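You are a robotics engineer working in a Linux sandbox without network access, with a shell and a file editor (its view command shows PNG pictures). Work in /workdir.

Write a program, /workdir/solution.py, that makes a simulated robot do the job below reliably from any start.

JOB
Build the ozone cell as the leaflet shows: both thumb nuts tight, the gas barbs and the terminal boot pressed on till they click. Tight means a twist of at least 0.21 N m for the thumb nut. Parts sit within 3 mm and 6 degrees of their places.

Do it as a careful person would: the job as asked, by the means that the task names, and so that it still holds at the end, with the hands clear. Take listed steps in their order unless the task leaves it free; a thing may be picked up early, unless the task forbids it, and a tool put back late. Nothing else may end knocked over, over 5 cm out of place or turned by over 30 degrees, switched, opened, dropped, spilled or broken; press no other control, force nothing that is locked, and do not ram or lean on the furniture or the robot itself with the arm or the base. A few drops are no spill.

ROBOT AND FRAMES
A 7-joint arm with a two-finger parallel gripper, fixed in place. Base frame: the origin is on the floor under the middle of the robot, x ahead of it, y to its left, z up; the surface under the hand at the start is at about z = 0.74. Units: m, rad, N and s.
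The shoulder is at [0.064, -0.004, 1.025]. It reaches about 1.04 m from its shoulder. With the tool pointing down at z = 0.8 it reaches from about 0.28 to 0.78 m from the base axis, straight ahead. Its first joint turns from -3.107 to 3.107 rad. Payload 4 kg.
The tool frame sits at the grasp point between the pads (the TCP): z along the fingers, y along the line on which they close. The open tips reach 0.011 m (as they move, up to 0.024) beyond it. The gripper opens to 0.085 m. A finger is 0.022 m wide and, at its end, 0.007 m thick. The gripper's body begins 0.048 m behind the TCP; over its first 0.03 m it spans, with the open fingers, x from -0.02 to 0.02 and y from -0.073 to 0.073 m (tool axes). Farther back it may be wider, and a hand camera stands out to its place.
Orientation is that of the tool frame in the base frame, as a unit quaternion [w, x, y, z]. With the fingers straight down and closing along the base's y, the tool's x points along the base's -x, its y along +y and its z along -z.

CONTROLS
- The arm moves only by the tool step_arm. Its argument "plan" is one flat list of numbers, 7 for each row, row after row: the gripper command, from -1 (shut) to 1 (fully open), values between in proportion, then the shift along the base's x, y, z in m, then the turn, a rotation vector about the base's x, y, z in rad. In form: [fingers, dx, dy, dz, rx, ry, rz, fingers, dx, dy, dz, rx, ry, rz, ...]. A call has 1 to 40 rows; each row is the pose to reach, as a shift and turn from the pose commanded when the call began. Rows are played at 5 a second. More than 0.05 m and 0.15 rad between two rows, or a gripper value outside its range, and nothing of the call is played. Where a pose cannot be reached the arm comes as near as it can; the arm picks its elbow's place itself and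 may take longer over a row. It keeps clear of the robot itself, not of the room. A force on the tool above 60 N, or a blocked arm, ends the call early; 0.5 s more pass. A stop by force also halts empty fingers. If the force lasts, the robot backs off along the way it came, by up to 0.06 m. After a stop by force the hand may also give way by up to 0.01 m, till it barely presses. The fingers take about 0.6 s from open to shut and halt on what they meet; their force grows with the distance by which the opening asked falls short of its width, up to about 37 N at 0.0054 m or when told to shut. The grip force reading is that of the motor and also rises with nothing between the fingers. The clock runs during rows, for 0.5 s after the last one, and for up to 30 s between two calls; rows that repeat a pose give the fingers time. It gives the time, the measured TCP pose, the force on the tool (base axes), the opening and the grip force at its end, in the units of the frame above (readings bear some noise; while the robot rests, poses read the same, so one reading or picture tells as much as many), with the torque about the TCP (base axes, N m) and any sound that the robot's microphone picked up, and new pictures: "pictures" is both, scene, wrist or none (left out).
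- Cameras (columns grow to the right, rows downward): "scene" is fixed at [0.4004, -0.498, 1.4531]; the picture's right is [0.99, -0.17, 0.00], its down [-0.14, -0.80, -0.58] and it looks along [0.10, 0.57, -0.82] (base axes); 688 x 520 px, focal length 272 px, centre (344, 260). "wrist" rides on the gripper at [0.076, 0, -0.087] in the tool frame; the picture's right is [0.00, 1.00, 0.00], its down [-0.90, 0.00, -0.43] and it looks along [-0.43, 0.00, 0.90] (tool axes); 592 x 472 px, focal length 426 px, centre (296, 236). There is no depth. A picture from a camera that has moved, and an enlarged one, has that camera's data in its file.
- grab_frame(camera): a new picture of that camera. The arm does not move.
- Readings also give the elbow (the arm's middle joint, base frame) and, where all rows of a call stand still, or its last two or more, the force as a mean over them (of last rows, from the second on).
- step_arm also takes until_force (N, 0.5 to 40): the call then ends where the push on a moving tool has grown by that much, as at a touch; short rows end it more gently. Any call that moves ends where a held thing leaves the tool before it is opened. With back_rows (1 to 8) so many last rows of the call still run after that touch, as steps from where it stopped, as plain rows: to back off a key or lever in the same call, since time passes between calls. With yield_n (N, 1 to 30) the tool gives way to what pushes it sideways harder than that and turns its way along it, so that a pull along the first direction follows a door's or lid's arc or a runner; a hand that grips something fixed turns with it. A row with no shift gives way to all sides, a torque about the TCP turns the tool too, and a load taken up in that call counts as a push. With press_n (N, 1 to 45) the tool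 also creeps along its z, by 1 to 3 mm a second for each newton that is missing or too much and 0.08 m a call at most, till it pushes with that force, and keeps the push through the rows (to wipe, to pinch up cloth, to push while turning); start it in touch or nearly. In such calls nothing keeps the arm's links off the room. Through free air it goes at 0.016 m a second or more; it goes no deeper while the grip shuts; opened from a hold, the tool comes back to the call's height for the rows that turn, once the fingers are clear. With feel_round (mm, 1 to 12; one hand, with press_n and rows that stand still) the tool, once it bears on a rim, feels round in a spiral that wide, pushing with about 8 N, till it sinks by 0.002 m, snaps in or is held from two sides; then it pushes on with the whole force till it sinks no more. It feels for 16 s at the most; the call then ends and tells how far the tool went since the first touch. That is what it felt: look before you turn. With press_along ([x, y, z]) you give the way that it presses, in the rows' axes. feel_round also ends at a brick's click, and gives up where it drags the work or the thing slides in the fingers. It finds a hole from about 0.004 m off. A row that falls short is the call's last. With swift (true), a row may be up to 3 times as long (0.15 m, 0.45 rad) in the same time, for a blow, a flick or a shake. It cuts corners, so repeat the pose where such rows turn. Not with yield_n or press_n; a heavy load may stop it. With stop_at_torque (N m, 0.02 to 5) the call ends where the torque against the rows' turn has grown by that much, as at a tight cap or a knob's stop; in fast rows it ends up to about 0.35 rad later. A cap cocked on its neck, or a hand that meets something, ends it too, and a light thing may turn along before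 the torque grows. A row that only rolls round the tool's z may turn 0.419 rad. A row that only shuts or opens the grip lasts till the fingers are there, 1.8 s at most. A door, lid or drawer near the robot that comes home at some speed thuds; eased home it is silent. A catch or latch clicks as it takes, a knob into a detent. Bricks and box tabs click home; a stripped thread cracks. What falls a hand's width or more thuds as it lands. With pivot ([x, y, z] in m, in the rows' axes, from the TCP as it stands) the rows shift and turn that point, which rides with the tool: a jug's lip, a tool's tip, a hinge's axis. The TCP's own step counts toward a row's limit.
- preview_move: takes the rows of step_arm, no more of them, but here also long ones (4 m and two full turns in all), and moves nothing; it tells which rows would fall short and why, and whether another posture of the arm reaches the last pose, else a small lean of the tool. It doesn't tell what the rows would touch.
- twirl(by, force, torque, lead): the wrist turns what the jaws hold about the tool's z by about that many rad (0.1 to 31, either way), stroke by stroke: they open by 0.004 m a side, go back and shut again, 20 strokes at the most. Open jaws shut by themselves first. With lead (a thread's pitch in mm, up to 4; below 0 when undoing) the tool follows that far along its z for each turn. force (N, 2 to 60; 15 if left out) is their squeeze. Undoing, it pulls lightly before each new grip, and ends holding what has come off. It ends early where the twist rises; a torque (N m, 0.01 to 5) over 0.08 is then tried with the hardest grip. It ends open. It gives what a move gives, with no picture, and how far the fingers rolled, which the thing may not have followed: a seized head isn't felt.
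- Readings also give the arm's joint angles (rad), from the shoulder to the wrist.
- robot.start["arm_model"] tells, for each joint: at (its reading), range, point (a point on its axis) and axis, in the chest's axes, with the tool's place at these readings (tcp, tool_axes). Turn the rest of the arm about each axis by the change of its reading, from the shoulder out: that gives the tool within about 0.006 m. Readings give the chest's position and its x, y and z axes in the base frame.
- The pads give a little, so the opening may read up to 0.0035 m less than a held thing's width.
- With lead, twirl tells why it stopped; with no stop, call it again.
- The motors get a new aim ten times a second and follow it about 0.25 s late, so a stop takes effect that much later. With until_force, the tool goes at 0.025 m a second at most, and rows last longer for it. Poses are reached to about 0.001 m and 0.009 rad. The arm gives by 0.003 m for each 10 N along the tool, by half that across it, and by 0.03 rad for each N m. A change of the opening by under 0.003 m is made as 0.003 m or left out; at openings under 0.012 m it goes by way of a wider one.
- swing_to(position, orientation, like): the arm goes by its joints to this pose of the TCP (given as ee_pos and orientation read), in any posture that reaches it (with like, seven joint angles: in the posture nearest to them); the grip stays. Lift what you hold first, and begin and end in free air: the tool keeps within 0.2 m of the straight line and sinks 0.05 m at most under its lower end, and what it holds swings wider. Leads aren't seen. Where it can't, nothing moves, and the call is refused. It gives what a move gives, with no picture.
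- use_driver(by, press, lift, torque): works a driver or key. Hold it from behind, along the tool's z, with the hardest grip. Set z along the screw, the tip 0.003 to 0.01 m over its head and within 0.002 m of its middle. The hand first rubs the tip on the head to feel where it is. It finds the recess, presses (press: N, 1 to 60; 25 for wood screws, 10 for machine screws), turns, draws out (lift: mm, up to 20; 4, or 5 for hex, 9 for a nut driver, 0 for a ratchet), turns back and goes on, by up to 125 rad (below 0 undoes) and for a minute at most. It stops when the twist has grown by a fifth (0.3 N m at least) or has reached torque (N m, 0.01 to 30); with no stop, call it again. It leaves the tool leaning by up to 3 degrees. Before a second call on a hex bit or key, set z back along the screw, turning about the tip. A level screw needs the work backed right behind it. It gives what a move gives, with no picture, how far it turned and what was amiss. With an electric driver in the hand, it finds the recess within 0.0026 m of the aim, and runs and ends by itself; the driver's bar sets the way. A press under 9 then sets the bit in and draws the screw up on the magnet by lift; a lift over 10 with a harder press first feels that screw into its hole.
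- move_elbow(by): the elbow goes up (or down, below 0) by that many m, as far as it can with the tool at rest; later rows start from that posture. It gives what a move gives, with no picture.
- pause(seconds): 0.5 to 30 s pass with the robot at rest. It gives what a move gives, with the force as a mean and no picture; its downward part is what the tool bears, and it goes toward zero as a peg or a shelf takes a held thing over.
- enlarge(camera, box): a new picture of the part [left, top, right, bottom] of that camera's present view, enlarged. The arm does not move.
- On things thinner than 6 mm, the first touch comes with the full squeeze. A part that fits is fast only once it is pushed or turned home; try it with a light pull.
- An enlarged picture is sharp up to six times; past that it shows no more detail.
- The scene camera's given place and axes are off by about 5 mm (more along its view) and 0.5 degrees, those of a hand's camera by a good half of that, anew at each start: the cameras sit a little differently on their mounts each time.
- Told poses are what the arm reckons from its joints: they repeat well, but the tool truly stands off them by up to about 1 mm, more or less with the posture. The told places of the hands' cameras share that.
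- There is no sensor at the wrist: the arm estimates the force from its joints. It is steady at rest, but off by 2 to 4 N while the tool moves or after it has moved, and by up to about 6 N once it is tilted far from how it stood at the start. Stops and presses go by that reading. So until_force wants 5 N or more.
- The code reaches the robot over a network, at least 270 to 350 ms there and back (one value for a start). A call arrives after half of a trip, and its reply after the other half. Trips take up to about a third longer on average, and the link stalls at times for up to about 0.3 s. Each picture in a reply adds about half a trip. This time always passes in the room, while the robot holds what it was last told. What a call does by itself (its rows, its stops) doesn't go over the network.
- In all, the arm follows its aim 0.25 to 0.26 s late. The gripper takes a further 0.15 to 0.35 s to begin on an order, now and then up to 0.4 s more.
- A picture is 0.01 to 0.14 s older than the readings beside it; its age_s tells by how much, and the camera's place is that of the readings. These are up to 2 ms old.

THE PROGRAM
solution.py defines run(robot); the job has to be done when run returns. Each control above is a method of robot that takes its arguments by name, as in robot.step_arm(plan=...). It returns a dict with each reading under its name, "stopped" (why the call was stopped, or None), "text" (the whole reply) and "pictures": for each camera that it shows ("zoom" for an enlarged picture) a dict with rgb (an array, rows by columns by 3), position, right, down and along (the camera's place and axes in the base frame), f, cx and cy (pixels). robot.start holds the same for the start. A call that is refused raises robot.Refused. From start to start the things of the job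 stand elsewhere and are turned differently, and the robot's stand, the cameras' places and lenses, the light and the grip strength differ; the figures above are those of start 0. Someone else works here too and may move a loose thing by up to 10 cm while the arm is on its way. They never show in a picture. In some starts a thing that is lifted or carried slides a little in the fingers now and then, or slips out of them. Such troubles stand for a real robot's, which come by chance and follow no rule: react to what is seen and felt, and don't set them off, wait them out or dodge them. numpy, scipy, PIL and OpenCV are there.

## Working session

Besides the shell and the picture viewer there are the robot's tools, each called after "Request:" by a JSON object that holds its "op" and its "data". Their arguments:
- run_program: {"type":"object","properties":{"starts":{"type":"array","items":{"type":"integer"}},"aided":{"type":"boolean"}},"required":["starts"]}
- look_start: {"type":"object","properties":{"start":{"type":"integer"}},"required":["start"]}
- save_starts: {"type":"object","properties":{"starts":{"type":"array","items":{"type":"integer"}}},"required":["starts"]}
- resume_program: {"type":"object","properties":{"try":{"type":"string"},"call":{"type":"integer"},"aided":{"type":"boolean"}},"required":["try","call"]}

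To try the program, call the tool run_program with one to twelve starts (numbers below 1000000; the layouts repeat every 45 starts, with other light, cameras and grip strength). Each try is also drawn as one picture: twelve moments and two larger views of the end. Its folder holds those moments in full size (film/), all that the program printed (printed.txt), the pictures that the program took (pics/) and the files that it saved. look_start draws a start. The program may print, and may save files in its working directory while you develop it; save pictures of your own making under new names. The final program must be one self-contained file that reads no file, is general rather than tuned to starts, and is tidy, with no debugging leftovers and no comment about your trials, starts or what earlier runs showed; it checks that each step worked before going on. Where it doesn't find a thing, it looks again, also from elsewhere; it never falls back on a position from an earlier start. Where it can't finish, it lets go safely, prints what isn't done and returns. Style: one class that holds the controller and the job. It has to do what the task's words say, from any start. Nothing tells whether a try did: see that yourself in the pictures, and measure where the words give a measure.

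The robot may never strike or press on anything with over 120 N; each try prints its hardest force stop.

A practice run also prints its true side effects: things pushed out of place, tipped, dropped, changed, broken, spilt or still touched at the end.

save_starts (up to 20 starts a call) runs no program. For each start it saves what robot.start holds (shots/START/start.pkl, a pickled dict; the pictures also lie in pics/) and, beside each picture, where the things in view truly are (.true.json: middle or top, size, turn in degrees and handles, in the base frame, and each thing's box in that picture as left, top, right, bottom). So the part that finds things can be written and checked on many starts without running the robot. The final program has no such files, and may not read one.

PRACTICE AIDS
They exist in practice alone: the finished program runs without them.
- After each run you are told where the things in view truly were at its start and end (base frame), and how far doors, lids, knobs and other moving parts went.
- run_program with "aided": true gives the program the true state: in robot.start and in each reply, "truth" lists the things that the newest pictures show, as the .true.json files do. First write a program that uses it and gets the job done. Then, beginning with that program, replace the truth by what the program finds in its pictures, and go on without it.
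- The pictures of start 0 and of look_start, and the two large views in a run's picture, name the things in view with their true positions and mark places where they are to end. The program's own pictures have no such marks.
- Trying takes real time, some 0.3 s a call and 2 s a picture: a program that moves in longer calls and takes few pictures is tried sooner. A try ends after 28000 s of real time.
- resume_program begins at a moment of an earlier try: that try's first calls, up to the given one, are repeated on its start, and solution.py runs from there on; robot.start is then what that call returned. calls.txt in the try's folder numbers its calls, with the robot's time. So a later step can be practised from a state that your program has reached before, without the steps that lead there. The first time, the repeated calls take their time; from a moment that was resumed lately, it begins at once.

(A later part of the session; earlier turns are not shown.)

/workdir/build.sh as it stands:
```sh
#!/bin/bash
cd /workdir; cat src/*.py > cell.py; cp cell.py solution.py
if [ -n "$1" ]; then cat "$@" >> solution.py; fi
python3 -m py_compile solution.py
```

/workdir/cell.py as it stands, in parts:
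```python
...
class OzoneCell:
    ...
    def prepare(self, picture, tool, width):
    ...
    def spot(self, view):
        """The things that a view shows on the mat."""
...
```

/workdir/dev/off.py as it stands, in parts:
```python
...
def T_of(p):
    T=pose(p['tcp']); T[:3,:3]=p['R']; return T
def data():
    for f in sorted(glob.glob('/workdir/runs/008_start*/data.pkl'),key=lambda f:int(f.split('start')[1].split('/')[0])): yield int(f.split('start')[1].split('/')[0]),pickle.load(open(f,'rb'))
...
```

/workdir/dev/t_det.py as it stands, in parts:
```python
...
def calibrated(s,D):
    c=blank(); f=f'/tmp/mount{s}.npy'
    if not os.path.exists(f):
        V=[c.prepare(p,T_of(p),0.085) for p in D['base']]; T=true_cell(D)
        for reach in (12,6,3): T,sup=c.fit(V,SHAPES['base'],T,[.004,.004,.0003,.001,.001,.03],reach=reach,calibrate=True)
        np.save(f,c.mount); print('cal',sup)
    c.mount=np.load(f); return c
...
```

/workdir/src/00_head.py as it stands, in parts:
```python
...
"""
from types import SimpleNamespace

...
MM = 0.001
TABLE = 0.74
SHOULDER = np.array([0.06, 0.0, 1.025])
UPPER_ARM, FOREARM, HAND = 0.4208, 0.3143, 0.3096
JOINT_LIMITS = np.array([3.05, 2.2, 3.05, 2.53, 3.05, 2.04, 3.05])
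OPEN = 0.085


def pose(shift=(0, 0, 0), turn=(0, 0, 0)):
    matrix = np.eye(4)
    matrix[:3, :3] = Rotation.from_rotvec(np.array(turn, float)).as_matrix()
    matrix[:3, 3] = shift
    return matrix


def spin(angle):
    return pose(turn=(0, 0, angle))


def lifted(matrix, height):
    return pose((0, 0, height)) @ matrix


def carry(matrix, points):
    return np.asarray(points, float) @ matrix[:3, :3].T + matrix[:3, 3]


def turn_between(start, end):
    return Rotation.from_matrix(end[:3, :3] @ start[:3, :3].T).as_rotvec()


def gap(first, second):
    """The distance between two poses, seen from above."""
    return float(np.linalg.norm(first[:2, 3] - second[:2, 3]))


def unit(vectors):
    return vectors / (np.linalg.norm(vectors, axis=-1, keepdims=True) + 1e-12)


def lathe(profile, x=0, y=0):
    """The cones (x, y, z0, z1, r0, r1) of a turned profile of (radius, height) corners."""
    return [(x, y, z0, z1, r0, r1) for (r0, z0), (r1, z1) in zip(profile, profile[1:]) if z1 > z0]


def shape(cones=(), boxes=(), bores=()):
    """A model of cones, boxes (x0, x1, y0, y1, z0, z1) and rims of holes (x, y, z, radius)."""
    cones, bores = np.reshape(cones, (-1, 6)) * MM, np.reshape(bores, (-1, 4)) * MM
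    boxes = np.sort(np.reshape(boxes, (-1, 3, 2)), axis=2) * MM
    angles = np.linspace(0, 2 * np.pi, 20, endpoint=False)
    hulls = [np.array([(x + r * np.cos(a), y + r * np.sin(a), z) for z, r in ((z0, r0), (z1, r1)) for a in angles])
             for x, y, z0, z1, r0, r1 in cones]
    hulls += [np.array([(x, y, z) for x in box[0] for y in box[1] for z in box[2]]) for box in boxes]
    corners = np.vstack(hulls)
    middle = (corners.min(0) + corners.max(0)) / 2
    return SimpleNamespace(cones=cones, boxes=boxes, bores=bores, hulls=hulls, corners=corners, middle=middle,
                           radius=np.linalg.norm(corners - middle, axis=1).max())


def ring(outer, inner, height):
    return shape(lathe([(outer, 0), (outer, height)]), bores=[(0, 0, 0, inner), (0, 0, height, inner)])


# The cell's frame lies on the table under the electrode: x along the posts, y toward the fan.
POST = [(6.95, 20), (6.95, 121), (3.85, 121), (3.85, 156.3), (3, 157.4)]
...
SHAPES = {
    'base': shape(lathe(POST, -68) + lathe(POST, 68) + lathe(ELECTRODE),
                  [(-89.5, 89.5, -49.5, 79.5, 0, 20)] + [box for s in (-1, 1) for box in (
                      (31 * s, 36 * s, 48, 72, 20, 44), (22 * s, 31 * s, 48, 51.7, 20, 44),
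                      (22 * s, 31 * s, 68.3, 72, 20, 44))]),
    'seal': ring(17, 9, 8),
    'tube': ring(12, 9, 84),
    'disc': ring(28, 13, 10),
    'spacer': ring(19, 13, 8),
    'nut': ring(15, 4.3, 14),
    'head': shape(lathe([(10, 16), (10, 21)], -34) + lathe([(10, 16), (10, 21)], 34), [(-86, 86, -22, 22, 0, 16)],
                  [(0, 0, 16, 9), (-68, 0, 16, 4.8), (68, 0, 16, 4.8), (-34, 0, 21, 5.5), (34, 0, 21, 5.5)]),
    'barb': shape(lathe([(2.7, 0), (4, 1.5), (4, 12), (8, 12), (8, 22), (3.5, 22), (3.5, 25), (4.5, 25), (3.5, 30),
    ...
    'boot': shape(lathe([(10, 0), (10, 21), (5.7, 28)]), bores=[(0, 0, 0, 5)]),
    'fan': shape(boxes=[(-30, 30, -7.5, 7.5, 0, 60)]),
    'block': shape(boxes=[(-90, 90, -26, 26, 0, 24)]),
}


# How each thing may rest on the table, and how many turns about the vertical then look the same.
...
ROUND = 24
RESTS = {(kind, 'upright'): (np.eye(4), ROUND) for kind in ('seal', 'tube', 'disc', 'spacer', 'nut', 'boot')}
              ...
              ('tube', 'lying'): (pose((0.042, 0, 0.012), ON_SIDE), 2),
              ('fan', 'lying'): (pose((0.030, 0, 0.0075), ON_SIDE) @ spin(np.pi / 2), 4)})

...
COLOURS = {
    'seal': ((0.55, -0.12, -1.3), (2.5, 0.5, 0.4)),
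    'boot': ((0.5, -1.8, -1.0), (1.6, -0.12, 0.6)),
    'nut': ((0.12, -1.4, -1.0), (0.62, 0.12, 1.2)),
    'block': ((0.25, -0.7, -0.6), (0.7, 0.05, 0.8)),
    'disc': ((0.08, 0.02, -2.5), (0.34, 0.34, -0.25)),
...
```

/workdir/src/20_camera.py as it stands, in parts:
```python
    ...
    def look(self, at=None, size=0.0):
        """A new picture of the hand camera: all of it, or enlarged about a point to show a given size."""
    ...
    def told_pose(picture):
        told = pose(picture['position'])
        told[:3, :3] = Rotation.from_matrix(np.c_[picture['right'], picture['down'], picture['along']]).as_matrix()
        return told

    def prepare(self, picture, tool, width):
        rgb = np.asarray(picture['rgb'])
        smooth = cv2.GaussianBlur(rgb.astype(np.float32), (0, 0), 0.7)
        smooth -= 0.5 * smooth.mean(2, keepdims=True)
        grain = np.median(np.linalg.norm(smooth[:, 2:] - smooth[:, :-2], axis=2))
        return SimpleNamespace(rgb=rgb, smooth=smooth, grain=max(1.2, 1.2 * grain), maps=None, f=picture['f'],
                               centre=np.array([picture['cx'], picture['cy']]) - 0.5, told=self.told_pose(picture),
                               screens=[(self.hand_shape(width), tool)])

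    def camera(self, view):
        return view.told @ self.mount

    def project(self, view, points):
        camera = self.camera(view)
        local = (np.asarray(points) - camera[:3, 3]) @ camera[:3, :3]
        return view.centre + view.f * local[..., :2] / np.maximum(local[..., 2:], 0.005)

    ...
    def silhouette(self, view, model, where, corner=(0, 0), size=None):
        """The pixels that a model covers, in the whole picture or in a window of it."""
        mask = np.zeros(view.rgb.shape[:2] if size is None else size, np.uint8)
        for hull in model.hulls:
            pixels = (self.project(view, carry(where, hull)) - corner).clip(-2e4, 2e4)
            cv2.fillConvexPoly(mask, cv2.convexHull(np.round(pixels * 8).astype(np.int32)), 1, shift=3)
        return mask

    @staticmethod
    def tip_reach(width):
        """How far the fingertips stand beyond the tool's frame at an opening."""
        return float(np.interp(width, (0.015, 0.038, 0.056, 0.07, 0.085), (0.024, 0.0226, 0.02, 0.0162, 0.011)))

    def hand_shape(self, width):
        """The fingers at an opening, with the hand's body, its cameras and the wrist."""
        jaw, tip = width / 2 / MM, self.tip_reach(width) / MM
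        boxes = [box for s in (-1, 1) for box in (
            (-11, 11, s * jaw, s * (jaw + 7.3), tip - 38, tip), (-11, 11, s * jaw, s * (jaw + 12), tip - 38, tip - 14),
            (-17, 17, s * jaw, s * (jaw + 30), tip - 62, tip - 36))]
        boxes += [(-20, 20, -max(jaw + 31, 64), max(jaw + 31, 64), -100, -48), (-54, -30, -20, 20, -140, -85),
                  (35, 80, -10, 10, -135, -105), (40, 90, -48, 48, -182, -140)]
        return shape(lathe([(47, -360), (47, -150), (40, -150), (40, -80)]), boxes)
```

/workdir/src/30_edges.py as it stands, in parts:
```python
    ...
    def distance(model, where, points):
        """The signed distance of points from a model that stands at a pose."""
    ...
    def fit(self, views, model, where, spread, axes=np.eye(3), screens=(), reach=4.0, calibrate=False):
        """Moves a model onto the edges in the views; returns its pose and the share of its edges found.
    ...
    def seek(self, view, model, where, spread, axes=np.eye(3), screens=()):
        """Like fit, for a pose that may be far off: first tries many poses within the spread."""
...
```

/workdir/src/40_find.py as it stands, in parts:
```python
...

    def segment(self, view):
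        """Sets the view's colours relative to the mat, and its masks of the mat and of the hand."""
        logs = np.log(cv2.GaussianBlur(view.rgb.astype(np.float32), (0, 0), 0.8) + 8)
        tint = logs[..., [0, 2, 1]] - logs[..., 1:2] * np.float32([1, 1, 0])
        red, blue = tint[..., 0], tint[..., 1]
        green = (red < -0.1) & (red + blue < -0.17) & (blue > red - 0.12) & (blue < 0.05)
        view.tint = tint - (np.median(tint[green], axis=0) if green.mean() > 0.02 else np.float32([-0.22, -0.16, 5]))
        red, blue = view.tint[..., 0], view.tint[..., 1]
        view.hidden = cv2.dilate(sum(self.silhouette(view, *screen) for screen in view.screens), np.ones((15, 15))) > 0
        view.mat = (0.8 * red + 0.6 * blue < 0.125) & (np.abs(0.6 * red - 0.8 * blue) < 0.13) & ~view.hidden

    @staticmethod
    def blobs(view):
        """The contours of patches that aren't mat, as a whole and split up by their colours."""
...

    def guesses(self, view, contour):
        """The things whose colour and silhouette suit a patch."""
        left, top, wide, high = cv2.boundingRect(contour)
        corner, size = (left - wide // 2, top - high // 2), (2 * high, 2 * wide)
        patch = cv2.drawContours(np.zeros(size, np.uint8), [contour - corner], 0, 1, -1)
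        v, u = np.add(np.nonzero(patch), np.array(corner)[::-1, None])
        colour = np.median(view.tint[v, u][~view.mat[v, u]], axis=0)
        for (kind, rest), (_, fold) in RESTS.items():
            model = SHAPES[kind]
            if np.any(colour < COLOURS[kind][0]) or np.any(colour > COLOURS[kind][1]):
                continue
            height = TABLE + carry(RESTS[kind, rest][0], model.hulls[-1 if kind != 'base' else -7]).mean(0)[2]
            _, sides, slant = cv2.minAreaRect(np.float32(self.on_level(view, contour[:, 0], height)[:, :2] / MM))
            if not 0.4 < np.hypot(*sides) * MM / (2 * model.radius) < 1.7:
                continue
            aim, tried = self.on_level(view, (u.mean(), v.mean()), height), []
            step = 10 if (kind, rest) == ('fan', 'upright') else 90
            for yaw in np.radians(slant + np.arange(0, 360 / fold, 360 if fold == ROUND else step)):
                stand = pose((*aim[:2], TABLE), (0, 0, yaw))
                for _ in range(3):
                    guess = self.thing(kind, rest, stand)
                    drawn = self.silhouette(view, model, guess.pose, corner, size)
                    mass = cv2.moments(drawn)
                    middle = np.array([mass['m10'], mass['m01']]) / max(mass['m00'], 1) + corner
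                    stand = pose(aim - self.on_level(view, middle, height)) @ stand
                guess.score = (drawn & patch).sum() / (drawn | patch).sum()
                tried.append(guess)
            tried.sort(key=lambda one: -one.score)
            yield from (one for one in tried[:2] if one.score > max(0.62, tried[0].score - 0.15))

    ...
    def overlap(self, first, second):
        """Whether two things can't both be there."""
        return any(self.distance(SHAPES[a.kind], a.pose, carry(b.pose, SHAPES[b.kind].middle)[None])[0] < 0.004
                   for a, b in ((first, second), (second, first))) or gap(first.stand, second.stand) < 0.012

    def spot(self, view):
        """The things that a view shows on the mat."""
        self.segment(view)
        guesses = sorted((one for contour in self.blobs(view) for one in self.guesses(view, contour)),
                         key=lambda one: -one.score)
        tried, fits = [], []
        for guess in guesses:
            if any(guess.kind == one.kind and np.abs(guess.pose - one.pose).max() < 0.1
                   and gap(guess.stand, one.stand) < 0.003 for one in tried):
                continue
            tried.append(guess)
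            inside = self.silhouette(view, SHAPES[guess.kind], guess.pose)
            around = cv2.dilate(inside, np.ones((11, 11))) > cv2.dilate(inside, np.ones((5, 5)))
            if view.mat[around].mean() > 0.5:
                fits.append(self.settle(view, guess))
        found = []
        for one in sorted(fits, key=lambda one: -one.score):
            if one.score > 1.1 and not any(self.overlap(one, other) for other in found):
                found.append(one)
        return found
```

```bash
cd /workdir && python3 - <<'E'
import re
p='src/00_head.py'; s=open(p).read()
s=s.replace('''def gap(first''','''def hand_pose(at, heading, lean, roll=0.0):
    """The tool pointing down, its camera toward the heading; a lean swings the fingers that way."""
    return pose(at, (0, 0, heading)) @ pose(turn=(roll, 0, 0)) @ pose(turn=(0, -lean, 0)) @ FINGERS_DOWN


def wrapped(angle):
    return (angle + np.pi) % (2 * np.pi) - np.pi


def polar(point):
    """How far from the shoulder's axis a point lies, and in which direction."""
    x, y = point[:2] - SHOULDER[:2]
    return np.hypot(x, y), np.arctan2(y, x)


def around(radius, bearing, height):
    return np.array([SHOULDER[0] + radius * np.cos(bearing), SHOULDER[1] + radius * np.sin(bearing), height])


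def gap(first''')
s=s.replace("OPEN = 0.085\n","OPEN = 0.085\nFINGERS_DOWN = np.diag([1.0, -1.0, -1.0, 1.0])\n")
s=s.replace('''def shape(cones=(), boxes=(), bores=()):''','''def skin(model, pitch):
    """Points all over a model's surface."""
    def steps(low, high):
        return np.linspace(low, high, 2 + int(abs(high - low) / pitch))

    points = []
    for x, y, z0, z1, r0, r1 in model.cones:
        rims = [(np.interp(z, (z0, z1), (r0, r1)), z) for z in steps(z0, z1)] + [(r, z1) for r in steps(0, r1)[:-1]]
        points += [(x + r * np.cos(a), y + r * np.sin(a), z) for r, z in rims
                   for a in np.linspace(0, 2 * np.pi, 4 + int(8 * r / pitch), endpoint=False)]
    for box in model.boxes:
        grid = np.stack(np.meshgrid(*(steps(*side) for side in box)), axis=-1).reshape(-1, 3)
        points += list(grid[(grid[..., None] == box).any((1, 2))])
    return np.array(points)


def shape(cones=(), boxes=(), bores=()):''')
s=s.replace("ring(17, 9, 8)","ring(17, 8.4, 8)").replace("ring(12, 9, 84)","ring(12, 8.5, 84)").replace("ring(28, 13, 10)","ring(28, 12.5, 10)").replace("ring(19, 13, 8)","ring(19, 12.5, 8)").replace("ring(15, 4.3, 14)","ring(14.9, 4, 14)")
s=s.replace("[(0, 0, 16, 9), (-68, 0, 16, 4.8), (68, 0, 16, 4.8), (-34, 0, 21, 5.5), (34, 0, 21, 5.5)]","[(0, 0, 16, 8.3), (-68, 0, 16, 4.2), (68, 0, 16, 4.2), (-34, 0, 21, 4.3), (34, 0, 21, 4.3)]")
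s=s.replace("(-30, 30, -7.5, 7.5, 0, 60)","(-7.5, 7.5, -30, 30, 0, 60)").replace("ON_SIDE) @ spin(np.pi / 2), 4)","ON_SIDE), 4)")
s=s.replace("""    'block': shape(boxes=[(-90, 90, -26, 26, 0, 24)]),
}

""","""    'block': shape(boxes=[(-85, 85, -25, 25, 0, 24)]),
}
SKINS = {kind: skin(model, 0.004) for kind, model in SHAPES.items()}
""")
s=s.replace("'boot': ((0.5, -1.8, -1.0), (1.6, -0.12, 0.6))","'boot': ((0.28, -1.8, -1.0), (1.6, -0.03, 0.6))").replace("'nut': ((0.12, -1.4, -1.0), (0.62, 0.12, 1.2))","'nut': ((0.1, -1.4, -1.0), (0.62, 0.16, 1.2))").replace("'block': ((0.25, -0.7, -0.6)","'block': ((0.2, -0.7, -0.6)").replace("'seal': ((0.55, -0.12, -1.3)","'seal': ((0.5, -0.05, -1.8)")
s=s.rstrip()+'''

# Each part's width between the pads, and the height above its foot down to which the fingers cover it.
GRIPS = {'seal': (34, 1.8), 'tube': (24, 62), 'disc': (56, 2), 'spacer': (38, 1.8), 'head': (44, 3), 'nut': (30, 7),
         'boot': (20, 6.5), 'barb': (16, 24), 'fan': (60, 42)}


def step(kind, foot, clear, bite, guide='base'):
    """A part's place in the cell, and the heights at which its foot clears its seat and enters it."""
    place = pose(np.array(foot) * MM, (0, 0, np.pi / 2 if kind == 'fan' else 0))
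    return SimpleNamespace(kind=kind, place=place, clear=TABLE + clear * MM, bite=TABLE + bite * MM, guide=guide)


STEPS = [step('seal', (0, 0, 20), 158, 138), step('tube', (0, 0, 28), 158, 138),
         *(step(('disc', 'spacer')[k % 2], (0, 0, 28 + 9 * k + k % 2), 158, 112, 'tube') for k in range(9)),
         step('seal', (0, 0, 112), 158, 138), step('head', (0, 0, 121), 158, 158),
         step('nut', (-68, 0, 137), 158, 158), step('nut', (68, 0, 137), 158, 158),
         step('boot', (0, 0, 138), 152, 152), step('barb', (-34, 0, 130), 146, 142, 'head'),
         step('barb', (34, 0, 130), 146, 142, 'head'), step('fan', (0, 60, 20), 60, 44)]
'''
open(p,'w').write(s)
E
./build.sh; cd dev; cat > t_blk.py <<'E'
from t_det import *
R=[]
for s,D in data():
    c=calibrated(s,D); V=[c.prepare(p,T_of(p),0.085) for p in D['survey']+D['base']]
    b=max((t for v in V[2:6] for t in c.spot(v) if t.kind=='block'),key=lambda t:t.score)
    best=[]
    for L in (80,83,85,87,90):
      for W in (24,25,26):
        for H in (20,24,28):
            m=shape(boxes=[(-L,L,-W,W,0,H)]); T,sup=c.fit(V[2:6],m,b.pose,[.004,.004,.0003,0,0,.05],reach=2.5); best.append((round(sup,2),L,W,H))
    print(s,sorted(best)[::-1][:3])
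    if s>4: break
E
python3 t_blk.py; cd ..; grep -o '"text.*' runs/007_start1/*.txt | head -3; ls runs/007_start1; head -20 runs/007_start1/calls.txt
```

```text
1 [(0.64, 85, 25, 24), (0.61, 85, 26, 24), (0.61, 85, 25, 20)]
2 [(0.63, 85, 24, 24), (0.59, 85, 24, 28), (0.58, 85, 25, 24)]
4 [(0.69, 85, 25, 24), (0.65, 85, 26, 24), (0.63, 87, 25, 24)]
5 [(0.51, 85, 24, 24), (0.5, 85, 26, 24), (0.49, 85, 26, 20)]
calls.txt
film
film.png
log.txt
pics
printed.txt
solution.py
1 8.3 s swing_to
2 9.5 s step_arm
3 10.7 s step_arm
4 12.0 s step_arm
5 14.6 s step_arm
6 17.4 s pause
7 18.7 s step_arm
8 20.0 s step_arm
9 21.2 s step_arm
10 22.5 s step_arm
11 23.7 s step_arm
12 24.9 s step_arm
13 26.2 s step_arm
14 27.4 s step_arm
15 28.7 s step_arm
16 30.0 s step_arm
17 31.3 s step_arm
18 32.5 s step_arm
19 34.1 s step_arm
20 35.8 s step_arm
```

```bash
cd /workdir && cat > src/10_init.py <<'E'


class OzoneCell:
    """The controller and the job."""

    def __init__(self, robot):
        self.robot = robot
        self.note(robot.start)
        picture = robot.start['pictures']['wrist']
        self.lens = SimpleNamespace(f=picture['f'], centre=np.array([picture['cx'], picture['cy']]),
                                    size=np.array(np.shape(picture['rgb'])[1::-1]),
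                                    told=np.linalg.inv(self.tool) @ self.told_pose(picture))
        self.mount = np.eye(4)  # how the hand camera truly sits, relative to its told place
        self.aim = self.tool  # the pose last commanded
        self.grip = OPEN  # the opening last commanded
        self.things = []  # what lies about on the mat
        self.built = []  # the base and the parts on it, with their places in the cell's frame
        self.cell = None
        self.held = None  # the part in the hand, with its pose in the tool's frame
        self.clutter = np.zeros((len(RADII), len(BEARINGS)))  # heights of the things that have no model
E
cat > src/50_arm.py <<'E'

    # ------------------------------------------------------------------ the arm

    def note(self, reply):
        self.tool = pose(reply['ee_pos'], Rotation.from_quat(np.roll(reply['orientation'], -1)).as_rotvec())
        self.width = reply['gripper_width']
        self.reply = reply
        return reply

    @staticmethod
    def wrist_offset(tool):
        return tool[:3, 3] - HAND * tool[:3, 2] - SHOULDER

    def joints_for(self, tool):
        """The joint angles that reach a pose with the elbow up."""
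        wrist = self.wrist_offset(tool)
        far = np.linalg.norm(wrist)
        shoulder = np.arccos(np.clip((UPPER_ARM ** 2 + far ** 2 - FOREARM ** 2) / (2 * UPPER_ARM * far), -1, 1))
        elbow = np.arccos(np.clip((far ** 2 - UPPER_ARM ** 2 - FOREARM ** 2) / (2 * UPPER_ARM * FOREARM), -1, 1))
        bearing, slope = np.arctan2(wrist[1], wrist[0]), np.arccos(wrist[2] / far) - shoulder
        forearm = spin(bearing) @ pose(turn=(0, slope + elbow, 0))
        x, y, z = forearm[:3, :3].T @ tool[:3, 2]
        twist, bend = np.arctan2(y, x), np.arccos(np.clip(z, -1, 1))
        if abs(twist) > 2.2:
            twist, bend = wrapped(twist + np.pi), -bend
        x, y, _ = (forearm @ spin(twist) @ pose(turn=(0, bend, 0)))[:3, :3].T @ tool[:3, 0]
        return np.array([bearing, slope, 0, elbow, -twist, bend, -np.arctan2(-y, -x)])

    def slack(self, tool):
        """How far the arm is from its limits at a pose, in rad."""
        joints = self.joints_for(tool)
        return min(np.min(JOINT_LIMITS - np.abs(joints)), joints[3] - 0.2, abs(joints[5]) - 0.1)

    @staticmethod
    def rows(start, end, stride):
        """Poses on the straight way between two poses, the end included."""
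        shift, turn = end[:3, 3] - start[:3, 3], turn_between(start, end)
        count = max(1, int(np.ceil(max(np.linalg.norm(shift) / stride, np.linalg.norm(turn) / 0.14))))
        return [pose(start[:3, 3] + share * shift, share * turn) @ pose(-start[:3, 3]) @ start
                for share in np.arange(1, count + 1) / count]

    def move(self, *goals, grip=None, stride=0.04, **options):
        """Goes straight from goal to goal; returns why the arm stopped short, or None."""
        self.grip = self.grip if grip is None else min(grip, OPEN)
        rows = [row for start, end in zip((self.aim, *goals), goals) for row in self.rows(start, end, stride)]
        while rows:
            plan = []
            while rows and len(plan) < 7 * 40 and np.linalg.norm(turn_between(self.aim, rows[0])) < 2.8:
                row = rows.pop(0)
                plan += [2 * self.grip / OPEN - 1, *(row[:3, 3] - self.aim[:3, 3]), *turn_between(self.aim, row)]
            self.note(self.robot.step_arm(plan=[float(value) for value in plan], **options))
            if self.reply['stopped']:
                self.aim = self.tool
                return self.reply['stopped']
            self.aim = row
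        return None

    def obstacles(self, without=None):
        """Points on all known things."""
        known = [(one.kind, one.pose) for one in self.things if one is not without]
        known += [(one.kind, self.cell @ one.place) for one in self.built]
        return np.vstack([np.zeros((0, 3))] + [carry(where, SKINS[kind]) for kind, where in known])

    def room(self, model, where, points):
        """How near a model comes to some points, up to 0.02 m."""
        local = (points - where[:3, 3]) @ where[:3, :3]
        near = np.all((local > model.corners.min(0) - 0.02) & (local < model.corners.max(0) + 0.02), axis=1)
        return float(self.distance(model, np.eye(4), local[near]).min(initial=0.02))

    def headroom(self, tool):
        """How far the hand's body stays above the table, and above the clutter."""
        points = carry(tool, BODY)
        radii, bearings = polar(points.T)
        cells = tuple(np.searchsorted(grid, values).clip(0, len(grid) - 1)
                      for grid, values in ((RADII, radii), (BEARINGS, bearings)))
        return points[:, 2].min() - TABLE, (points[:, 2] - self.clutter[cells]).min() - TABLE

    def load_room(self, tool, points):
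        """The room round the hand and what it holds."""
        rooms = [self.room(hand_shape(max(self.grip, self.width)), tool, points)]
        if self.held:
            rooms.append(self.room(SHAPES[self.held.kind], tool @ self.held.pose, points))
        return min(rooms)

    def arc(self, start, end, level):
        """Poses on a way round the shoulder's axis, at a level, that keeps the joints within their ranges."""
        ends = []
        for tool in (start, end):
            radius, bearing = polar(tool[:3, 3])
            heading, roll, pitch = Rotation.from_matrix((tool @ FINGERS_DOWN)[:3, :3]).as_euler('ZXY')
            ends.append(np.array([min(radius, 0.66), bearing, wrapped(heading - bearing), -pitch, roll]))
        count = 2 + int(np.max(np.abs(ends[1] - ends[0]) / (0.04, 0.07, 0.14, 0.14, 0.14)))
        way = []
        for radius, bearing, heading, lean, roll in np.linspace(*ends, count):
            tool = hand_pose(around(radius, bearing, level), bearing + heading, lean, roll)
            wrist = self.wrist_offset(tool)
            least, most = np.sqrt(np.maximum(np.array([0.32, 0.715]) ** 2 - wrist[2] ** 2, 0.04))
            out = np.hypot(*wrist[:2])
            way.append(pose((*(wrist[:2] * (np.clip(out, least, most) / out - 1)), 0)) @ tool)
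        return way

    def travel(self, goal, grip=None):
        """Goes to a pose in free air, no higher than the things on the way call for."""
        self.grip = self.grip if grip is None else grip
        points = self.obstacles()

        def tightest(rows):
            return min(min(self.load_room(row, points), self.headroom(row)[1] + 0.01) for row in rows)

        enough, ways = min(0.015, tightest([self.aim, goal]) - 0.002), []
        for level in (None, *(max(self.aim[2, 3], goal[2, 3]) + np.arange(6) * 0.03)):
            if level is not None:
                stops = [self.aim, *self.arc(self.aim, goal, level), goal]
            elif gap(self.aim, goal) < 0.12 and np.linalg.norm(turn_between(self.aim, goal)) < 0.2:
                stops = [self.aim, goal]
            else:
                continue
            rows = [row for start, end in zip(stops, stops[1:]) for row in self.rows(start, end, 0.045)]
            ways.append((tightest(rows), rows))
            if ways[-1][0] >= enough:
                break
        return self.move(*max(ways, key=lambda way: way[0])[1], stride=0.046)
E
cat > src/60_world.py <<'E'

    # ------------------------------------------------------------------ keeping track of the things

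    def assembly(self):
        return [(SHAPES[one.kind], self.cell @ one.place) for one in self.built]

    def observe(self, view):
        """Forgets the things that a view shows to be gone and adds those it shows; returns the latter."""
        found = self.spot(view, self.assembly() + self.load())
        for old in list(self.things):
            inside = self.silhouette(view, SHAPES[old.kind], old.pose) > 0
            pixel = self.project(view, old.stand[:3, 3])
            if np.all((pixel > 10) & (pixel < np.array(view.rgb.shape[1::-1]) - 10)) and view.mat[inside].mean() > 0.7:
                self.things.remove(old)
        for new in found:
            rivals = [old for old in self.things if self.overlap(new, old)]
            if all(new.score - 0.5 * new.range > old.score - 0.5 * old.range - 0.15 * (new.kind == old.kind)
                   for old in rivals):
                self.things = [one for one in self.things if not any(one is old for old in rivals)] + [new]
        return found

    def load(self):
        return [(SHAPES[self.held.kind], self.tool @ self.held.pose)] if self.held else []

    def look_down(self, radius, bearing, height):
        """A view straight down from a place of the camera."""
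        tool = hand_pose((0, 0, 0), bearing, 0.44)
        self.travel(pose(around(radius, bearing, height) - (tool @ self.lens.told)[:3, 3]) @ tool, OPEN)
        return self.look()

    def survey(self):
        """Finds the cell's base, calibrates the camera on it, and finds everything else."""
        views = []
        for radius, bearings in ((0.57, np.linspace(1, -1, 7)), (0.42, np.linspace(-1, 1, 7))):
            views += [self.look_down(radius, bearing, 1.35) for bearing in bearings]
            bases = [one for view in views for one in self.spot(view, kinds=('base',)) if one.score > 1.4]
            if bases:
                break
        else:
            raise RuntimeError('the base of the cell is not to be seen')
        self.cell = max(bases, key=lambda one: one.score).pose
        self.built = [SimpleNamespace(kind='base', place=np.eye(4))]
        self.map_clutter(views)
        close = self.calibrate()
        for view in views + close:
            self.observe(view)
        self.map_clutter(views)

    def calibrate(self):
        """Fits the base and the camera's mount to views from four sides; returns the views."""
        views = []
        for height in (0.98, 1.01):
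            bearing = polar(self.cell[:3, 3])[1]
            for heading in np.array([-2.36, -0.79, 0.79, 2.36]) * (-1 if views else 1):
                self.travel(hand_pose((*self.cell[:2, 3], height), bearing + heading, 0), OPEN)
                views.append(self.look())
            self.mount = np.eye(4)
            self.cell = pose((0, 0, TABLE - self.cell[2, 3])) @ self.cell
            for reach in (14, 8, 4, 2.5):
                self.cell, support = self.fit(views, SHAPES['base'], self.cell, (0.004, 0.004, 0.0003, 0.001, 0.001, 0.03),
                                              reach=reach, calibrate=True)
            if support > 0.6:
                return views
        raise RuntimeError('the base of the cell does not look as it should')

    def map_clutter(self, views):
        """Takes the far places where no view shows the mat or a known thing for rising obstacles."""
        ground = np.moveaxis(around(*np.meshgrid(RADII, BEARINGS, indexing='ij'), TABLE), 0, -1)
        free = np.tile(RADII[:, None] < 0.64, len(BEARINGS))
        for view in views:
            mask = view.mat.astype(np.uint8)
            for model, where in self.assembly() + [(SHAPES[one.kind], one.pose) for one in self.things]:
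                mask |= cv2.dilate(self.silhouette(view, model, where), np.ones((9, 9)))
            mask = cv2.morphologyEx(mask, cv2.MORPH_OPEN, np.ones((5, 5)))
            free |= cv2.remap(mask, self.project(view, ground).astype(np.float32), None, cv2.INTER_NEAREST) > 0
        taken = cv2.morphologyEx((~free).astype(np.uint8), cv2.MORPH_OPEN, np.ones((4, 3)))
        heights = np.zeros(taken.shape, np.float32)
        for row in range(1, len(RADII)):
            heights[row] = taken[row] * np.clip(heights[row - 1] + 1.6 * (RADII[1] - RADII[0]), 0.05, 0.3)
        self.clutter = cv2.dilate(heights, np.ones((1, 5)))

    def search(self, kind, near=None):
        """Looks for a part of a kind: first about where it was, then all over the mat."""
        places = [(radius, bearing, height) for radius, height, count in ((0.57, 1.35, 7), (0.62, 1.18, 9), (0.4, 1.18, 7))
                  for bearing in np.linspace(1.05, -1.05, count) * (-1 if count == 9 else 1)]
        if near is not None:
            radius, bearing = polar(near)
            places.insert(0, (np.clip(radius - 0.04, 0.38, 0.66), bearing, 1.2))
        for place in places:
            self.observe(self.look_down(*place))
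            if any(one.kind == kind for one in self.things):
                return
        raise RuntimeError(f'no {kind} is to be seen')
E
cat > src/70_plan.py <<'E'

    # ------------------------------------------------------------------ choosing how to hold a part

    def grasp(self, thing, stand, lean, to_set_up):
        """The tool's pose for a thing on a stand; its fingers close along the stand's y."""
        width, cover = np.array(GRIPS[thing.kind]) * MM
        tool = hand_pose((0, 0, 0), 0, lean)
        reach = tip_reach(0.009 if thing.kind == 'barb' and to_set_up else width)
        low, high = sorted(carry(tool, [(side * 0.011, 0, reach) for side in (1, -1)]), key=lambda tip: tip[2])
        middle = low + (high - low) * min(0.5, 0.0016 / (high[2] - low[2] + 1e-9))
        shift = np.array([-middle[0], 0, (cover if thing.rest == 'upright' else 0.0016) - low[2]])
        if to_set_up:
            foot = carry(np.linalg.inv(stand) @ thing.pose, np.zeros(3))[0]
            shift[0] = foot - np.sign(foot) * cover - (max if foot > 0 else min)(low[0], high[0])
        return stand @ pose(shift) @ tool

    def effort(self, tool, hover, opening, points):
        """How awkward it is to work at a pose that is reached from a hover; infinite where it can't be done."""
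        slack = min(self.slack(tool), self.slack(hover))
        above_table, above_clutter = np.min([self.headroom(tool), self.headroom(hover)], axis=0)
        if slack < 0.05 or above_table < 0.012:
            return np.inf
        room = self.room(hand_shape(opening), tool, points)
        return 0.08 / min(slack, 0.4) + 0.008 / room + 60 * max(0.0, -above_clutter) if room > 0.0005 else np.inf

    def hover_over(self, tool, foot, step):
        """The pose from which a part's foot and its seat can be seen, before the tool sets it there."""
        ahead = unit(np.cross(tool[:3, 1], (0, 0, -1)))
        return pose(-0.03 * ahead + (0, 0, step.clear + 0.02 - foot)) @ tool

    def release_pose(self, tool, kind, points):
        """Where a part is let go: at its place, or as near to it as a ring on the rod can be brought."""
        if kind in RINGS:
            hand = hand_shape(opening(kind))
            for height in np.arange(0, 0.1, 0.004):
                if self.room(hand, lifted(tool, height), points) > 0.005:
                    return lifted(tool, height)
        return tool

    def placings(self, kind, held, step, points):
        """Efforts and goals for a part held at a pose in the tool's frame, best first."""
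        fold, seat = RESTS.get((kind, 'upright'), (None, ROUND))[1], self.cell @ step.place
        options = []
        for turn in np.arange(fold) * 2 * np.pi / fold:
            goal = seat @ spin(turn)
            tool = goal @ np.linalg.inv(held)
            hover = self.hover_over(tool, goal[2, 3], step)
            options.append((0.25 * abs(self.joints_for(tool)[6]), tool, hover, goal))
        best = (np.inf, None)
        for effort, tool, hover, goal in sorted(options, key=lambda option: option[0]):
            if effort < best[0] and self.slack(hover) > 0.05:
                effort += self.effort(self.release_pose(tool, kind, points), hover, opening(kind), points)
                best = min(best, (effort, goal), key=lambda option: option[0])
        return best

    def parkings(self, thing, held, points):
        """The effort and the goal for putting a part down on a free spot from where it is easy to take."""
        best = (np.inf, None)
        for radius in (0.48, 0.42, 0.54, 0.36):
            for bearing in np.arange(-0.9, 0.91, 0.1):
                spot = around(radius, bearing, TABLE)
                space = np.linalg.norm(points[:, :2] - spot[:2], axis=1).min() - SHAPES[thing.kind].radius
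                crowded = 30 * max(0.0, 0.06 - space) + np.linalg.norm(spot - thing.stand[:3, 3])
                for turn in (np.pi, 0, 2.4, -2.4) if space > 0.015 and spot[0] > 0.33 else ():
                    effort = crowded + 0.5 * (np.pi - abs(turn)) * (thing.rest == 'lying')
                    goal = pose(spot, (0, 0, bearing + turn)) @ RESTS[thing.kind, thing.rest][0]
                    tool = goal @ np.linalg.inv(held)
                    if effort < best[0]:
                        effort += self.effort(tool, lifted(tool, HOVER), opening(thing.kind), points)
                        best = min(best, (effort + 0.1 * abs(self.joints_for(tool)[6]), goal), key=lambda one: one[0])
        return best

    def plan(self, thing, step):
        """The best way to take a thing: for its place in the cell if that can be done, else to park it."""
        points, fold = self.obstacles(thing), RESTS[thing.kind, thing.rest][1]
        stands = [thing.stand @ spin(turn) for turn in np.linspace(0, 2 * np.pi, max(fold, 2), endpoint=False)]
        best = SimpleNamespace(effort=np.inf)
        for direct in (True, False):
            to_set_up = direct and thing.rest == 'lying'
            leans = (0, 0.17, 0.35, 0.52, 0.7) if thing.kind != 'nut' or not direct else (0,)
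            for lean in sorted({*leans, *(-lean for lean in leans[:3])}, key=abs):
                base = 3 * abs(lean) + (0 if direct else 4)
                tools = [self.grasp(thing, stand, lean, to_set_up) for stand in stands] if base < best.effort else []
                if to_set_up:
                    tools = [tool for tool in tools if self.sets_up(tool, thing)]
                options = [(self.effort(tool, lifted(tool, HOVER), opening(thing.kind), points)
                            + 0.15 * np.linalg.norm(turn_between(self.aim, tool)) + 0.1 * abs(self.joints_for(tool)[6]), tool)
                           for tool in tools]
                for effort, tool in sorted(options, key=lambda option: option[0])[:1 if fold == ROUND else 4]:
                    if base + effort < best.effort:
                        held = np.linalg.inv(tool) @ thing.pose
                        more, goal = (self.placings(thing.kind, held, step, points) if direct
                                      else self.parkings(thing, held, points))
                        if base + effort + more < best.effort:
                            best = SimpleNamespace(effort=base + effort + more, tool=tool, goal=goal, direct=direct)
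        return best

    @staticmethod
    def sets_up(tool, thing):
        """Whether a lying thing, so held, can be stood up with the camera above it."""
        up = thing.pose[:3, 2]
        return tool[:3, 2] @ up < 0.01 and tool[:3, 0] @ up > 0
E
python3 - <<'E'
p='/workdir/src/20_camera.py'; s=open(p).read()
i=s.index("    @staticmethod\n    def tip_reach")
s=s[:i].rstrip()+'\n'
s=s.replace("self.hand_shape(width)","hand_shape(width, False)")
open(p,'w').write(s)
p='/workdir/src/00_head.py'; s=open(p).read()
s=s.replace("from types import","from functools import lru_cache\nfrom types import")
s=s.replace("x, y = point[:2] - SHOULDER[:2]","x, y = point[0] - SHOULDER[0], point[1] - SHOULDER[1]")
s=s.replace("return np.array([SHOULDER[0] + radius * np.cos(bearing), SHOULDER[1] + radius * np.sin(bearing), height])","x, y = SHOULDER[0] + radius * np.cos(bearing), SHOULDER[1] + radius * np.sin(bearing)\n    return np.array([x, y, height + 0 * x])")
s=s.replace("FINGERS_DOWN = ","HOVER = 0.1\nRADII, BEARINGS = np.arange(0.3, 1.1, 0.01), np.arange(-1.3, 1.3, 0.015)\nFINGERS_DOWN = ")
s=s.replace('''# The cell's frame lies''','''def tip_reach(width):
    """How far the fingertips stand beyond the tool's frame at an opening."""
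    return float(np.interp(width, (0.015, 0.038, 0.056, 0.07, 0.085), (0.024, 0.0226, 0.02, 0.0162, 0.011)))


@lru_cache(maxsize=64)
def hand_shape(width, with_camera=True):
    """The fingers at an opening, with the hand's body and the wrist."""
    jaw, tip = width / 2 / MM, tip_reach(width) / MM
    boxes = [box for s in (-1, 1) for box in (
        (-11, 11, s * jaw, s * (jaw + 7.3), tip - 38, tip), (-11, 11, s * jaw, s * (jaw + 12), tip - 38, tip - 14),
        (-17, 17, s * jaw, s * (jaw + 30), tip - 62, tip - 36))]
    boxes += [(-20, 20, -max(jaw + 31, 64), max(jaw + 31, 64), -100, -48), (-54, -30, -20, 20, -140, -85),
              (35, 80, -10, 10, -135, -105), (40, 90, -48, 48, -182, -140)]
    return shape(lathe([(47, -360), (47, -150), (40, -150), (40, -80)]), boxes + [(66, 108, -22, 22, -125, -82)] * with_camera)


BODY = np.array([point for point in skin(hand_shape(OPEN), 0.025) if point[2] < -0.04])

# The cell's frame lies''')
s=s.replace('''def step(kind''','''RINGS = ('seal', 'disc', 'spacer')


def opening(kind):
    """The opening of the fingers with which they pass a part."""
    return (GRIPS[kind][0] + (2 if kind == 'barb' else 8)) * MM


def step(kind''')
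open(p,'w').write(s)
p='/workdir/src/40_find.py'; s=open(p).read()
s=s.replace("def segment(self, view):","def segment(self, view, screens):").replace("sum(self.silhouette(view, *screen) for screen in view.screens), np.ones((15, 15))) > 0","sum(self.silhouette(view, *one) for one in [*view.screens, *screens]), np.ones((11, 11))) > 0")
s=s.replace("def guesses(self, view, contour):","def guesses(self, view, contour, kinds):").replace("if np.any(colour < COLOURS","if kind not in kinds or np.any(colour < COLOURS")
s=s.replace("def spot(self, view):","def spot(self, view, screens=(), kinds=(*GRIPS, 'block')):").replace("self.segment(view)","self.segment(view, screens)").replace("self.guesses(view, contour))","self.guesses(view, contour, kinds))")
s=s.replace("if view.mat[around].mean() > 0.5:","if view.mat[around].sum() > 0.5 * (around & ~view.hidden).sum() > 0.25 * around.sum():")
open(p,'w').write(s)
E
cat > src/80_job.py <<'E'

    # ------------------------------------------------------------------ taking a part

    def fetch(self, step):
        """Takes a part for a step, so that it can be set into the cell; returns the goal for it."""
        near = None
        for _ in range(14):
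            if not any(one.kind == step.kind for one in self.things):
                self.search(step.kind, near)
            thing, plan = min(((one, self.plan(one, step)) for one in self.things if one.kind == step.kind),
                              key=lambda pair: pair[1].effort + 20 * max(0.0, 1.45 - pair[0].score))
            if plan.effort == np.inf:
                raise RuntimeError(f'the hand cannot get at the {step.kind}')
            near = thing.stand[:3, 3]
            self.travel(lifted(plan.tool, HOVER), opening(step.kind) + 0.02)
            seen = [one for one in self.observe(self.look()) if one.kind == step.kind and gap(one.stand, thing.stand) < 0.04]
            self.things = [one for one in self.things if one is not thing and not any(one is new for new in seen)] + seen
            if not seen:
                continue
            thing = min(seen, key=lambda one: gap(one.stand, thing.stand))
            if RESTS[thing.kind, thing.rest][1] == ROUND:
                thing = self.thing(thing.kind, thing.rest, thing.stand)
            plan = self.plan(thing, step)
        raise RuntimeError(f'the {step.kind} could not be taken')
E
./build.sh
```

```text
(no output)
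```

```bash
cd /workdir && python3 - <<'E'
p='/workdir/src/60_world.py'; s=open(p).read()
s=s.replace("self.things.remove(old)","self.forget(old)")
s=s.replace("""                self.things = [one for one in self.things if not any(one is old for old in rivals)] + [new]
""","""                self.forget(*rivals)
                self.things.append(new)
""")
s=s.replace("""    def observe(self""","""    def forget(self, *gone):
        self.things = [one for one in self.things if not any(one is other for other in gone)]

    def observe(self""")
open(p,'w').write(s)
p='/workdir/src/40_find.py'; s=open(p).read()
s=s.replace("np.radians(slant + np.arange(0, 360 / fold, 360 if fold == ROUND else step)):","[0] if fold == ROUND else np.radians(slant + np.arange(0, 360 / fold, step)):")
s=s.replace("step = 10","pitch = 10").replace("fold, step))","fold, pitch))")
open(p,'w').write(s)
E
cat > src/80_job.py <<'E'

    # ------------------------------------------------------------------ taking a part

    def fetch(self, step):
        """Takes a part so that it can be set into the cell; returns the goal for it."""
        near = None
        for _ in range(14):
            if not any(one.kind == step.kind for one in self.things):
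                self.search(step.kind, near)
            for thing in sorted((one for one in self.things if one.kind == step.kind),
                                key=lambda one: 0.5 * one.range - one.score):
                plan = self.plan(thing, step)
                if plan.effort < np.inf:
                    break
            else:
                raise RuntimeError(f'the hand cannot get at the {step.kind}')
            near = thing.stand[:3, 3]
            self.travel(lifted(plan.tool, HOVER), opening(step.kind))
            thing = self.confirm(thing)
            if thing is None:
                continue
            plan = self.plan(thing, step)
            if plan.effort == np.inf or np.linalg.norm(turn_between(self.aim, plan.tool)) > 0.3:
                continue
            if self.take(thing, plan.tool):
                if plan.direct:
                    return plan.goal
                near = plan.goal[:3, 3]
                self.park(thing, plan.goal)
        raise RuntimeError(f'the {step.kind} could not be taken')

    def confirm(self, thing):
        """Looks whether a thing is still about where it was; returns it as it is seen now."""
        self.forget(thing)
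        seen = [one for one in self.observe(self.look())
                if one.kind == thing.kind and gap(one.stand, thing.stand) < 0.025]
        if not seen:
            return None
        self.forget(*(one for one in self.things if self.overlap(one, seen[0])))
        self.things.append(seen[0])
        return seen[0]

    def holds(self, kind):
        return abs(self.width - GRIPS[kind][0] * MM + 0.001) < 0.005 or kind == 'barb' and 0.004 < self.width < 0.018

    def take(self, thing, tool):
        """Comes down on a thing, grips it and lifts it; returns whether it came along."""
        depth = carry(thing.pose, SHAPES[thing.kind].corners)[:, 2].max() - carry(tool, hand_shape(self.grip).corners)[:, 2].min()
        above = lifted(tool, depth + 0.005)
        blocked = self.move(lifted(tool, 0.07), above, stride=0.025) or self.move(tool, until_force=8)
        if not blocked:
            self.move(tool, grip=0)
            if self.holds(thing.kind):
                self.forget(thing)
                self.held = SimpleNamespace(kind=thing.kind, pose=np.linalg.inv(self.tool) @ thing.pose)
                self.move(lifted(tool, 0.02), lifted(tool, HOVER), stride=0.025)
                if self.holds(thing.kind):
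                    return True
                self.things.append(thing)
            self.let_go(thing.kind)
        self.move(lifted(tool, HOVER))
        return False

    def let_go(self, kind):
        self.held = None
        self.move(self.aim, grip=max(opening(kind), self.width + 0.006))

    def park(self, thing, goal):
        """Puts the held thing down on the mat."""
        tool = goal @ np.linalg.inv(self.held.pose)
        self.travel(lifted(tool, HOVER))
        if self.holds(thing.kind):
            self.move(lifted(tool, 0.012), stride=0.025) or self.move(tool, until_force=6)
            self.things.append(self.thing(thing.kind, thing.rest, goal @ np.linalg.inv(RESTS[thing.kind, thing.rest][0])))
        self.let_go(thing.kind)
        self.move(lifted(tool, HOVER))

    # ------------------------------------------------------------------ setting a part into the cell

    def seat(self, step):
        """The pose at which a step's part belongs, going by the part that guides it."""
        if step.guide == 'base':
            return self.cell @ step.place
        guide = next(one for one in self.built if one.kind == step.guide)
        mouth = np.array([*step.place[:2, 3], step.bite - TABLE])
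        astray = carry(guide.place @ np.linalg.inv(guide.meant), mouth) - mouth
        return self.cell @ pose((*astray[:2], 0)) @ step.place

    def align(self, step):
        """Looks at the held part and the cell; returns the part's goal, or None where the picture leaves doubt."""
        view = self.look()
        where, support = self.seek(view, SHAPES[self.held.kind], self.tool @ self.held.pose,
                                   (0.002, 0.0004, 0.002, 0.01, 0.06, 0.01), self.tool[:3, :3])
        self.held.pose = np.linalg.inv(self.tool) @ where
        self.cell, base_support = self.fit([view], SHAPES['base'], self.cell, (0.0006, 0.0006, 0.0004, 0.001, 0.001, 0.003),
                                           screens=self.assembly()[1:] + self.load(), reach=3)
        for guide in self.built[1:]:
            if guide.kind == step.guide:
                others = [(SHAPES[one.kind], self.cell @ one.place) for one in self.built if one is not guide]
                where, _ = self.fit([view], SHAPES[guide.kind], self.cell @ guide.place,
                                    (0.0005, 0.0005, 0.0002, 0.004, 0.004, 0.003), screens=others + self.load(), reach=3)
                guide.place = np.linalg.inv(self.cell) @ where
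        if min(support, base_support) < 0.35:
            return None
        seat = self.seat(step)
        turn = seat[:3, :3].T @ (self.tool @ self.held.pose)[:3, :3]
        angle = np.arctan2(turn[1, 0] - turn[0, 1], turn[0, 0] + turn[1, 1])
        return seat @ spin(np.round(angle / np.pi) * np.pi if step.kind in ('head', 'fan') else angle)
E
cat > dev/h0.py <<'E'


# ---- dev harness
import pickle, time, os
np.set_printoptions(precision=2, suppress=True, linewidth=170)
LOG=open('log.txt','w')
def log(*a): print(*a,file=LOG,flush=True)
def six(T): return np.r_[T[:3,3]*1000,np.degrees(Rotation.from_matrix(T[:3,:3]).as_rotvec())]
def brief(x):
    if isinstance(x,np.ndarray) and x.shape==(4,4): return 'T'+str((x[:3,3]*1000).round(1))
    if isinstance(x,SimpleNamespace):
        if hasattr(x,'effort'): return f'plan({x.effort:.2f}'+(f' direct={x.direct} lean={np.degrees(np.arccos(-x.tool[2,2])):.0f})' if hasattr(x,'tool') else ')')
        if hasattr(x,'rest'): return f'{x.kind}/{x.rest[0]}{(x.stand[:2,3]*1000).round(0)}s{x.score:.2f}'
        if hasattr(x,'kind'): return x.kind
        return 'model' if hasattr(x,'cones') else 'view'
    if isinstance(x,(list,tuple)): return '('+' '.join(brief(i) for i in x)+')'
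    if isinstance(x,(float,np.floating)): return f'{x:.3g}'
    return str(x)
class Spy:
    def __init__(s,r): s.r=r; s.start=r.start; s.Refused=r.Refused; s.n=0
    def __getattr__(s,name):
        def f(**k):
            r=getattr(s.r,name)(**k); s.n+=1
            if name in('grab_frame','enlarge'): log(f'   #{s.n} {name}'); return r
            extra={a:b for a,b in r.items() if a not in('truth','text','pictures','stopped','clock','ee_pos','orientation','ft_force','moment','gripper_width','grip_force','joint angles','elbow','chest position','chest axes','arm_model',"joints allow a turn about the tool's z of",'mean force')}
            log(f'   #{s.n} {name}',f"{len(k['plan'])//7}r" if 'plan' in k else '',{a:b for a,b in k.items() if a!='plan'} or '','t',r.get('clock'),(np.array(r['ee_pos'])*1000),'F',np.round(r['ft_force']),'w',r['gripper_width'],r['grip_force'],r['stopped'] or '',extra or '')
            return r
        return f
def trace(name,show_args=True):
    g=getattr(OzoneCell,name)
    def f(self,*a,**k):
        t=time.process_time(); r=g(self,*a,**k); log(name,brief(a) if show_args else '','->',brief(r),f'{time.process_time()-t:.1f}s'); return r
    setattr(OzoneCell,name,f)
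for n in ('plan','confirm','take','park','align','search'): trace(n)
trace('observe',False)
_fit=OzoneCell.fit
def fit(self,views,model,where,*a,**k):
    T,s=_fit(self,views,model,where,*a,**k)
    if self.held or k.get('calibrate') or k.get('screens'):
        log('      fit',[n for n in SHAPES if SHAPES[n] is model],'d',np.r_[(carry(T,model.middle)-carry(where,model.middle))*1000,np.degrees(turn_between(where,T))],round(s,2))
    return T,s
OzoneCell.fit=fit
STATE=('mount','aim','grip','things','built','cell','held','clutter')
def save(c,tag):
    pickle.dump({k:getattr(c,k) for k in STATE+('lens',)},open(f'state_{tag}.pkl','wb')); log('== saved',tag,'at call',c.robot.n)
def restore(robot,path):
    c=OzoneCell.__new__(OzoneCell); c.robot=Spy(robot); c.__dict__.update(pickle.load(open(path,'rb')))
    c.note(robot.start if 'ee_pos' in robot.start else robot.pause(seconds=0.5)); return c
E
cat > dev/t1.py <<'E'
def run(robot):
    c=OzoneCell(Spy(robot)); c.survey(); log('mount',six(c.mount),'cell',six(c.cell)); log(brief(c.things)); save(c,'survey')
    for k,step in enumerate(STEPS[:4]):
        goal=c.fetch(step)
        c.travel(c.hover_over(goal@np.linalg.inv(c.held.pose),goal[2,3],step)); save(c,f'hover{k}')
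        goal=c.align(step); tool=goal@np.linalg.inv(c.held.pose); z=goal[2,3]
        rel=c.release_pose(tool,step.kind,c.obstacles()); log('release height',rel[2,3]-tool[2,3])
        c.move(lifted(tool,step.clear+0.008-z),lifted(tool,step.clear-z),stride=0.02)
        st=c.move(rel,until_force=7)
        if st:
            log('foot at',((c.tool@c.held.pose)[2,3]-TABLE)*1000)
            c.note(c.robot.step_arm(plan=[-1,0,0,0,0,0,0]*3,press_n=8,feel_round=2.5,press_along=[0,0,-1])); log(c.reply['text']); c.aim=c.tool
            log('foot at',((c.tool@c.held.pose)[2,3]-TABLE)*1000)
        c.let_go(step.kind); c.built.append(SimpleNamespace(kind=step.kind,place=np.linalg.inv(c.cell)@goal,meant=np.linalg.inv(c.cell)@goal))
        c.move(lifted(c.aim,0.08)); c.look(); save(c,f'done{k}')
E
./build.sh dev/h0.py dev/t1.py
```

```text
(no output)
```

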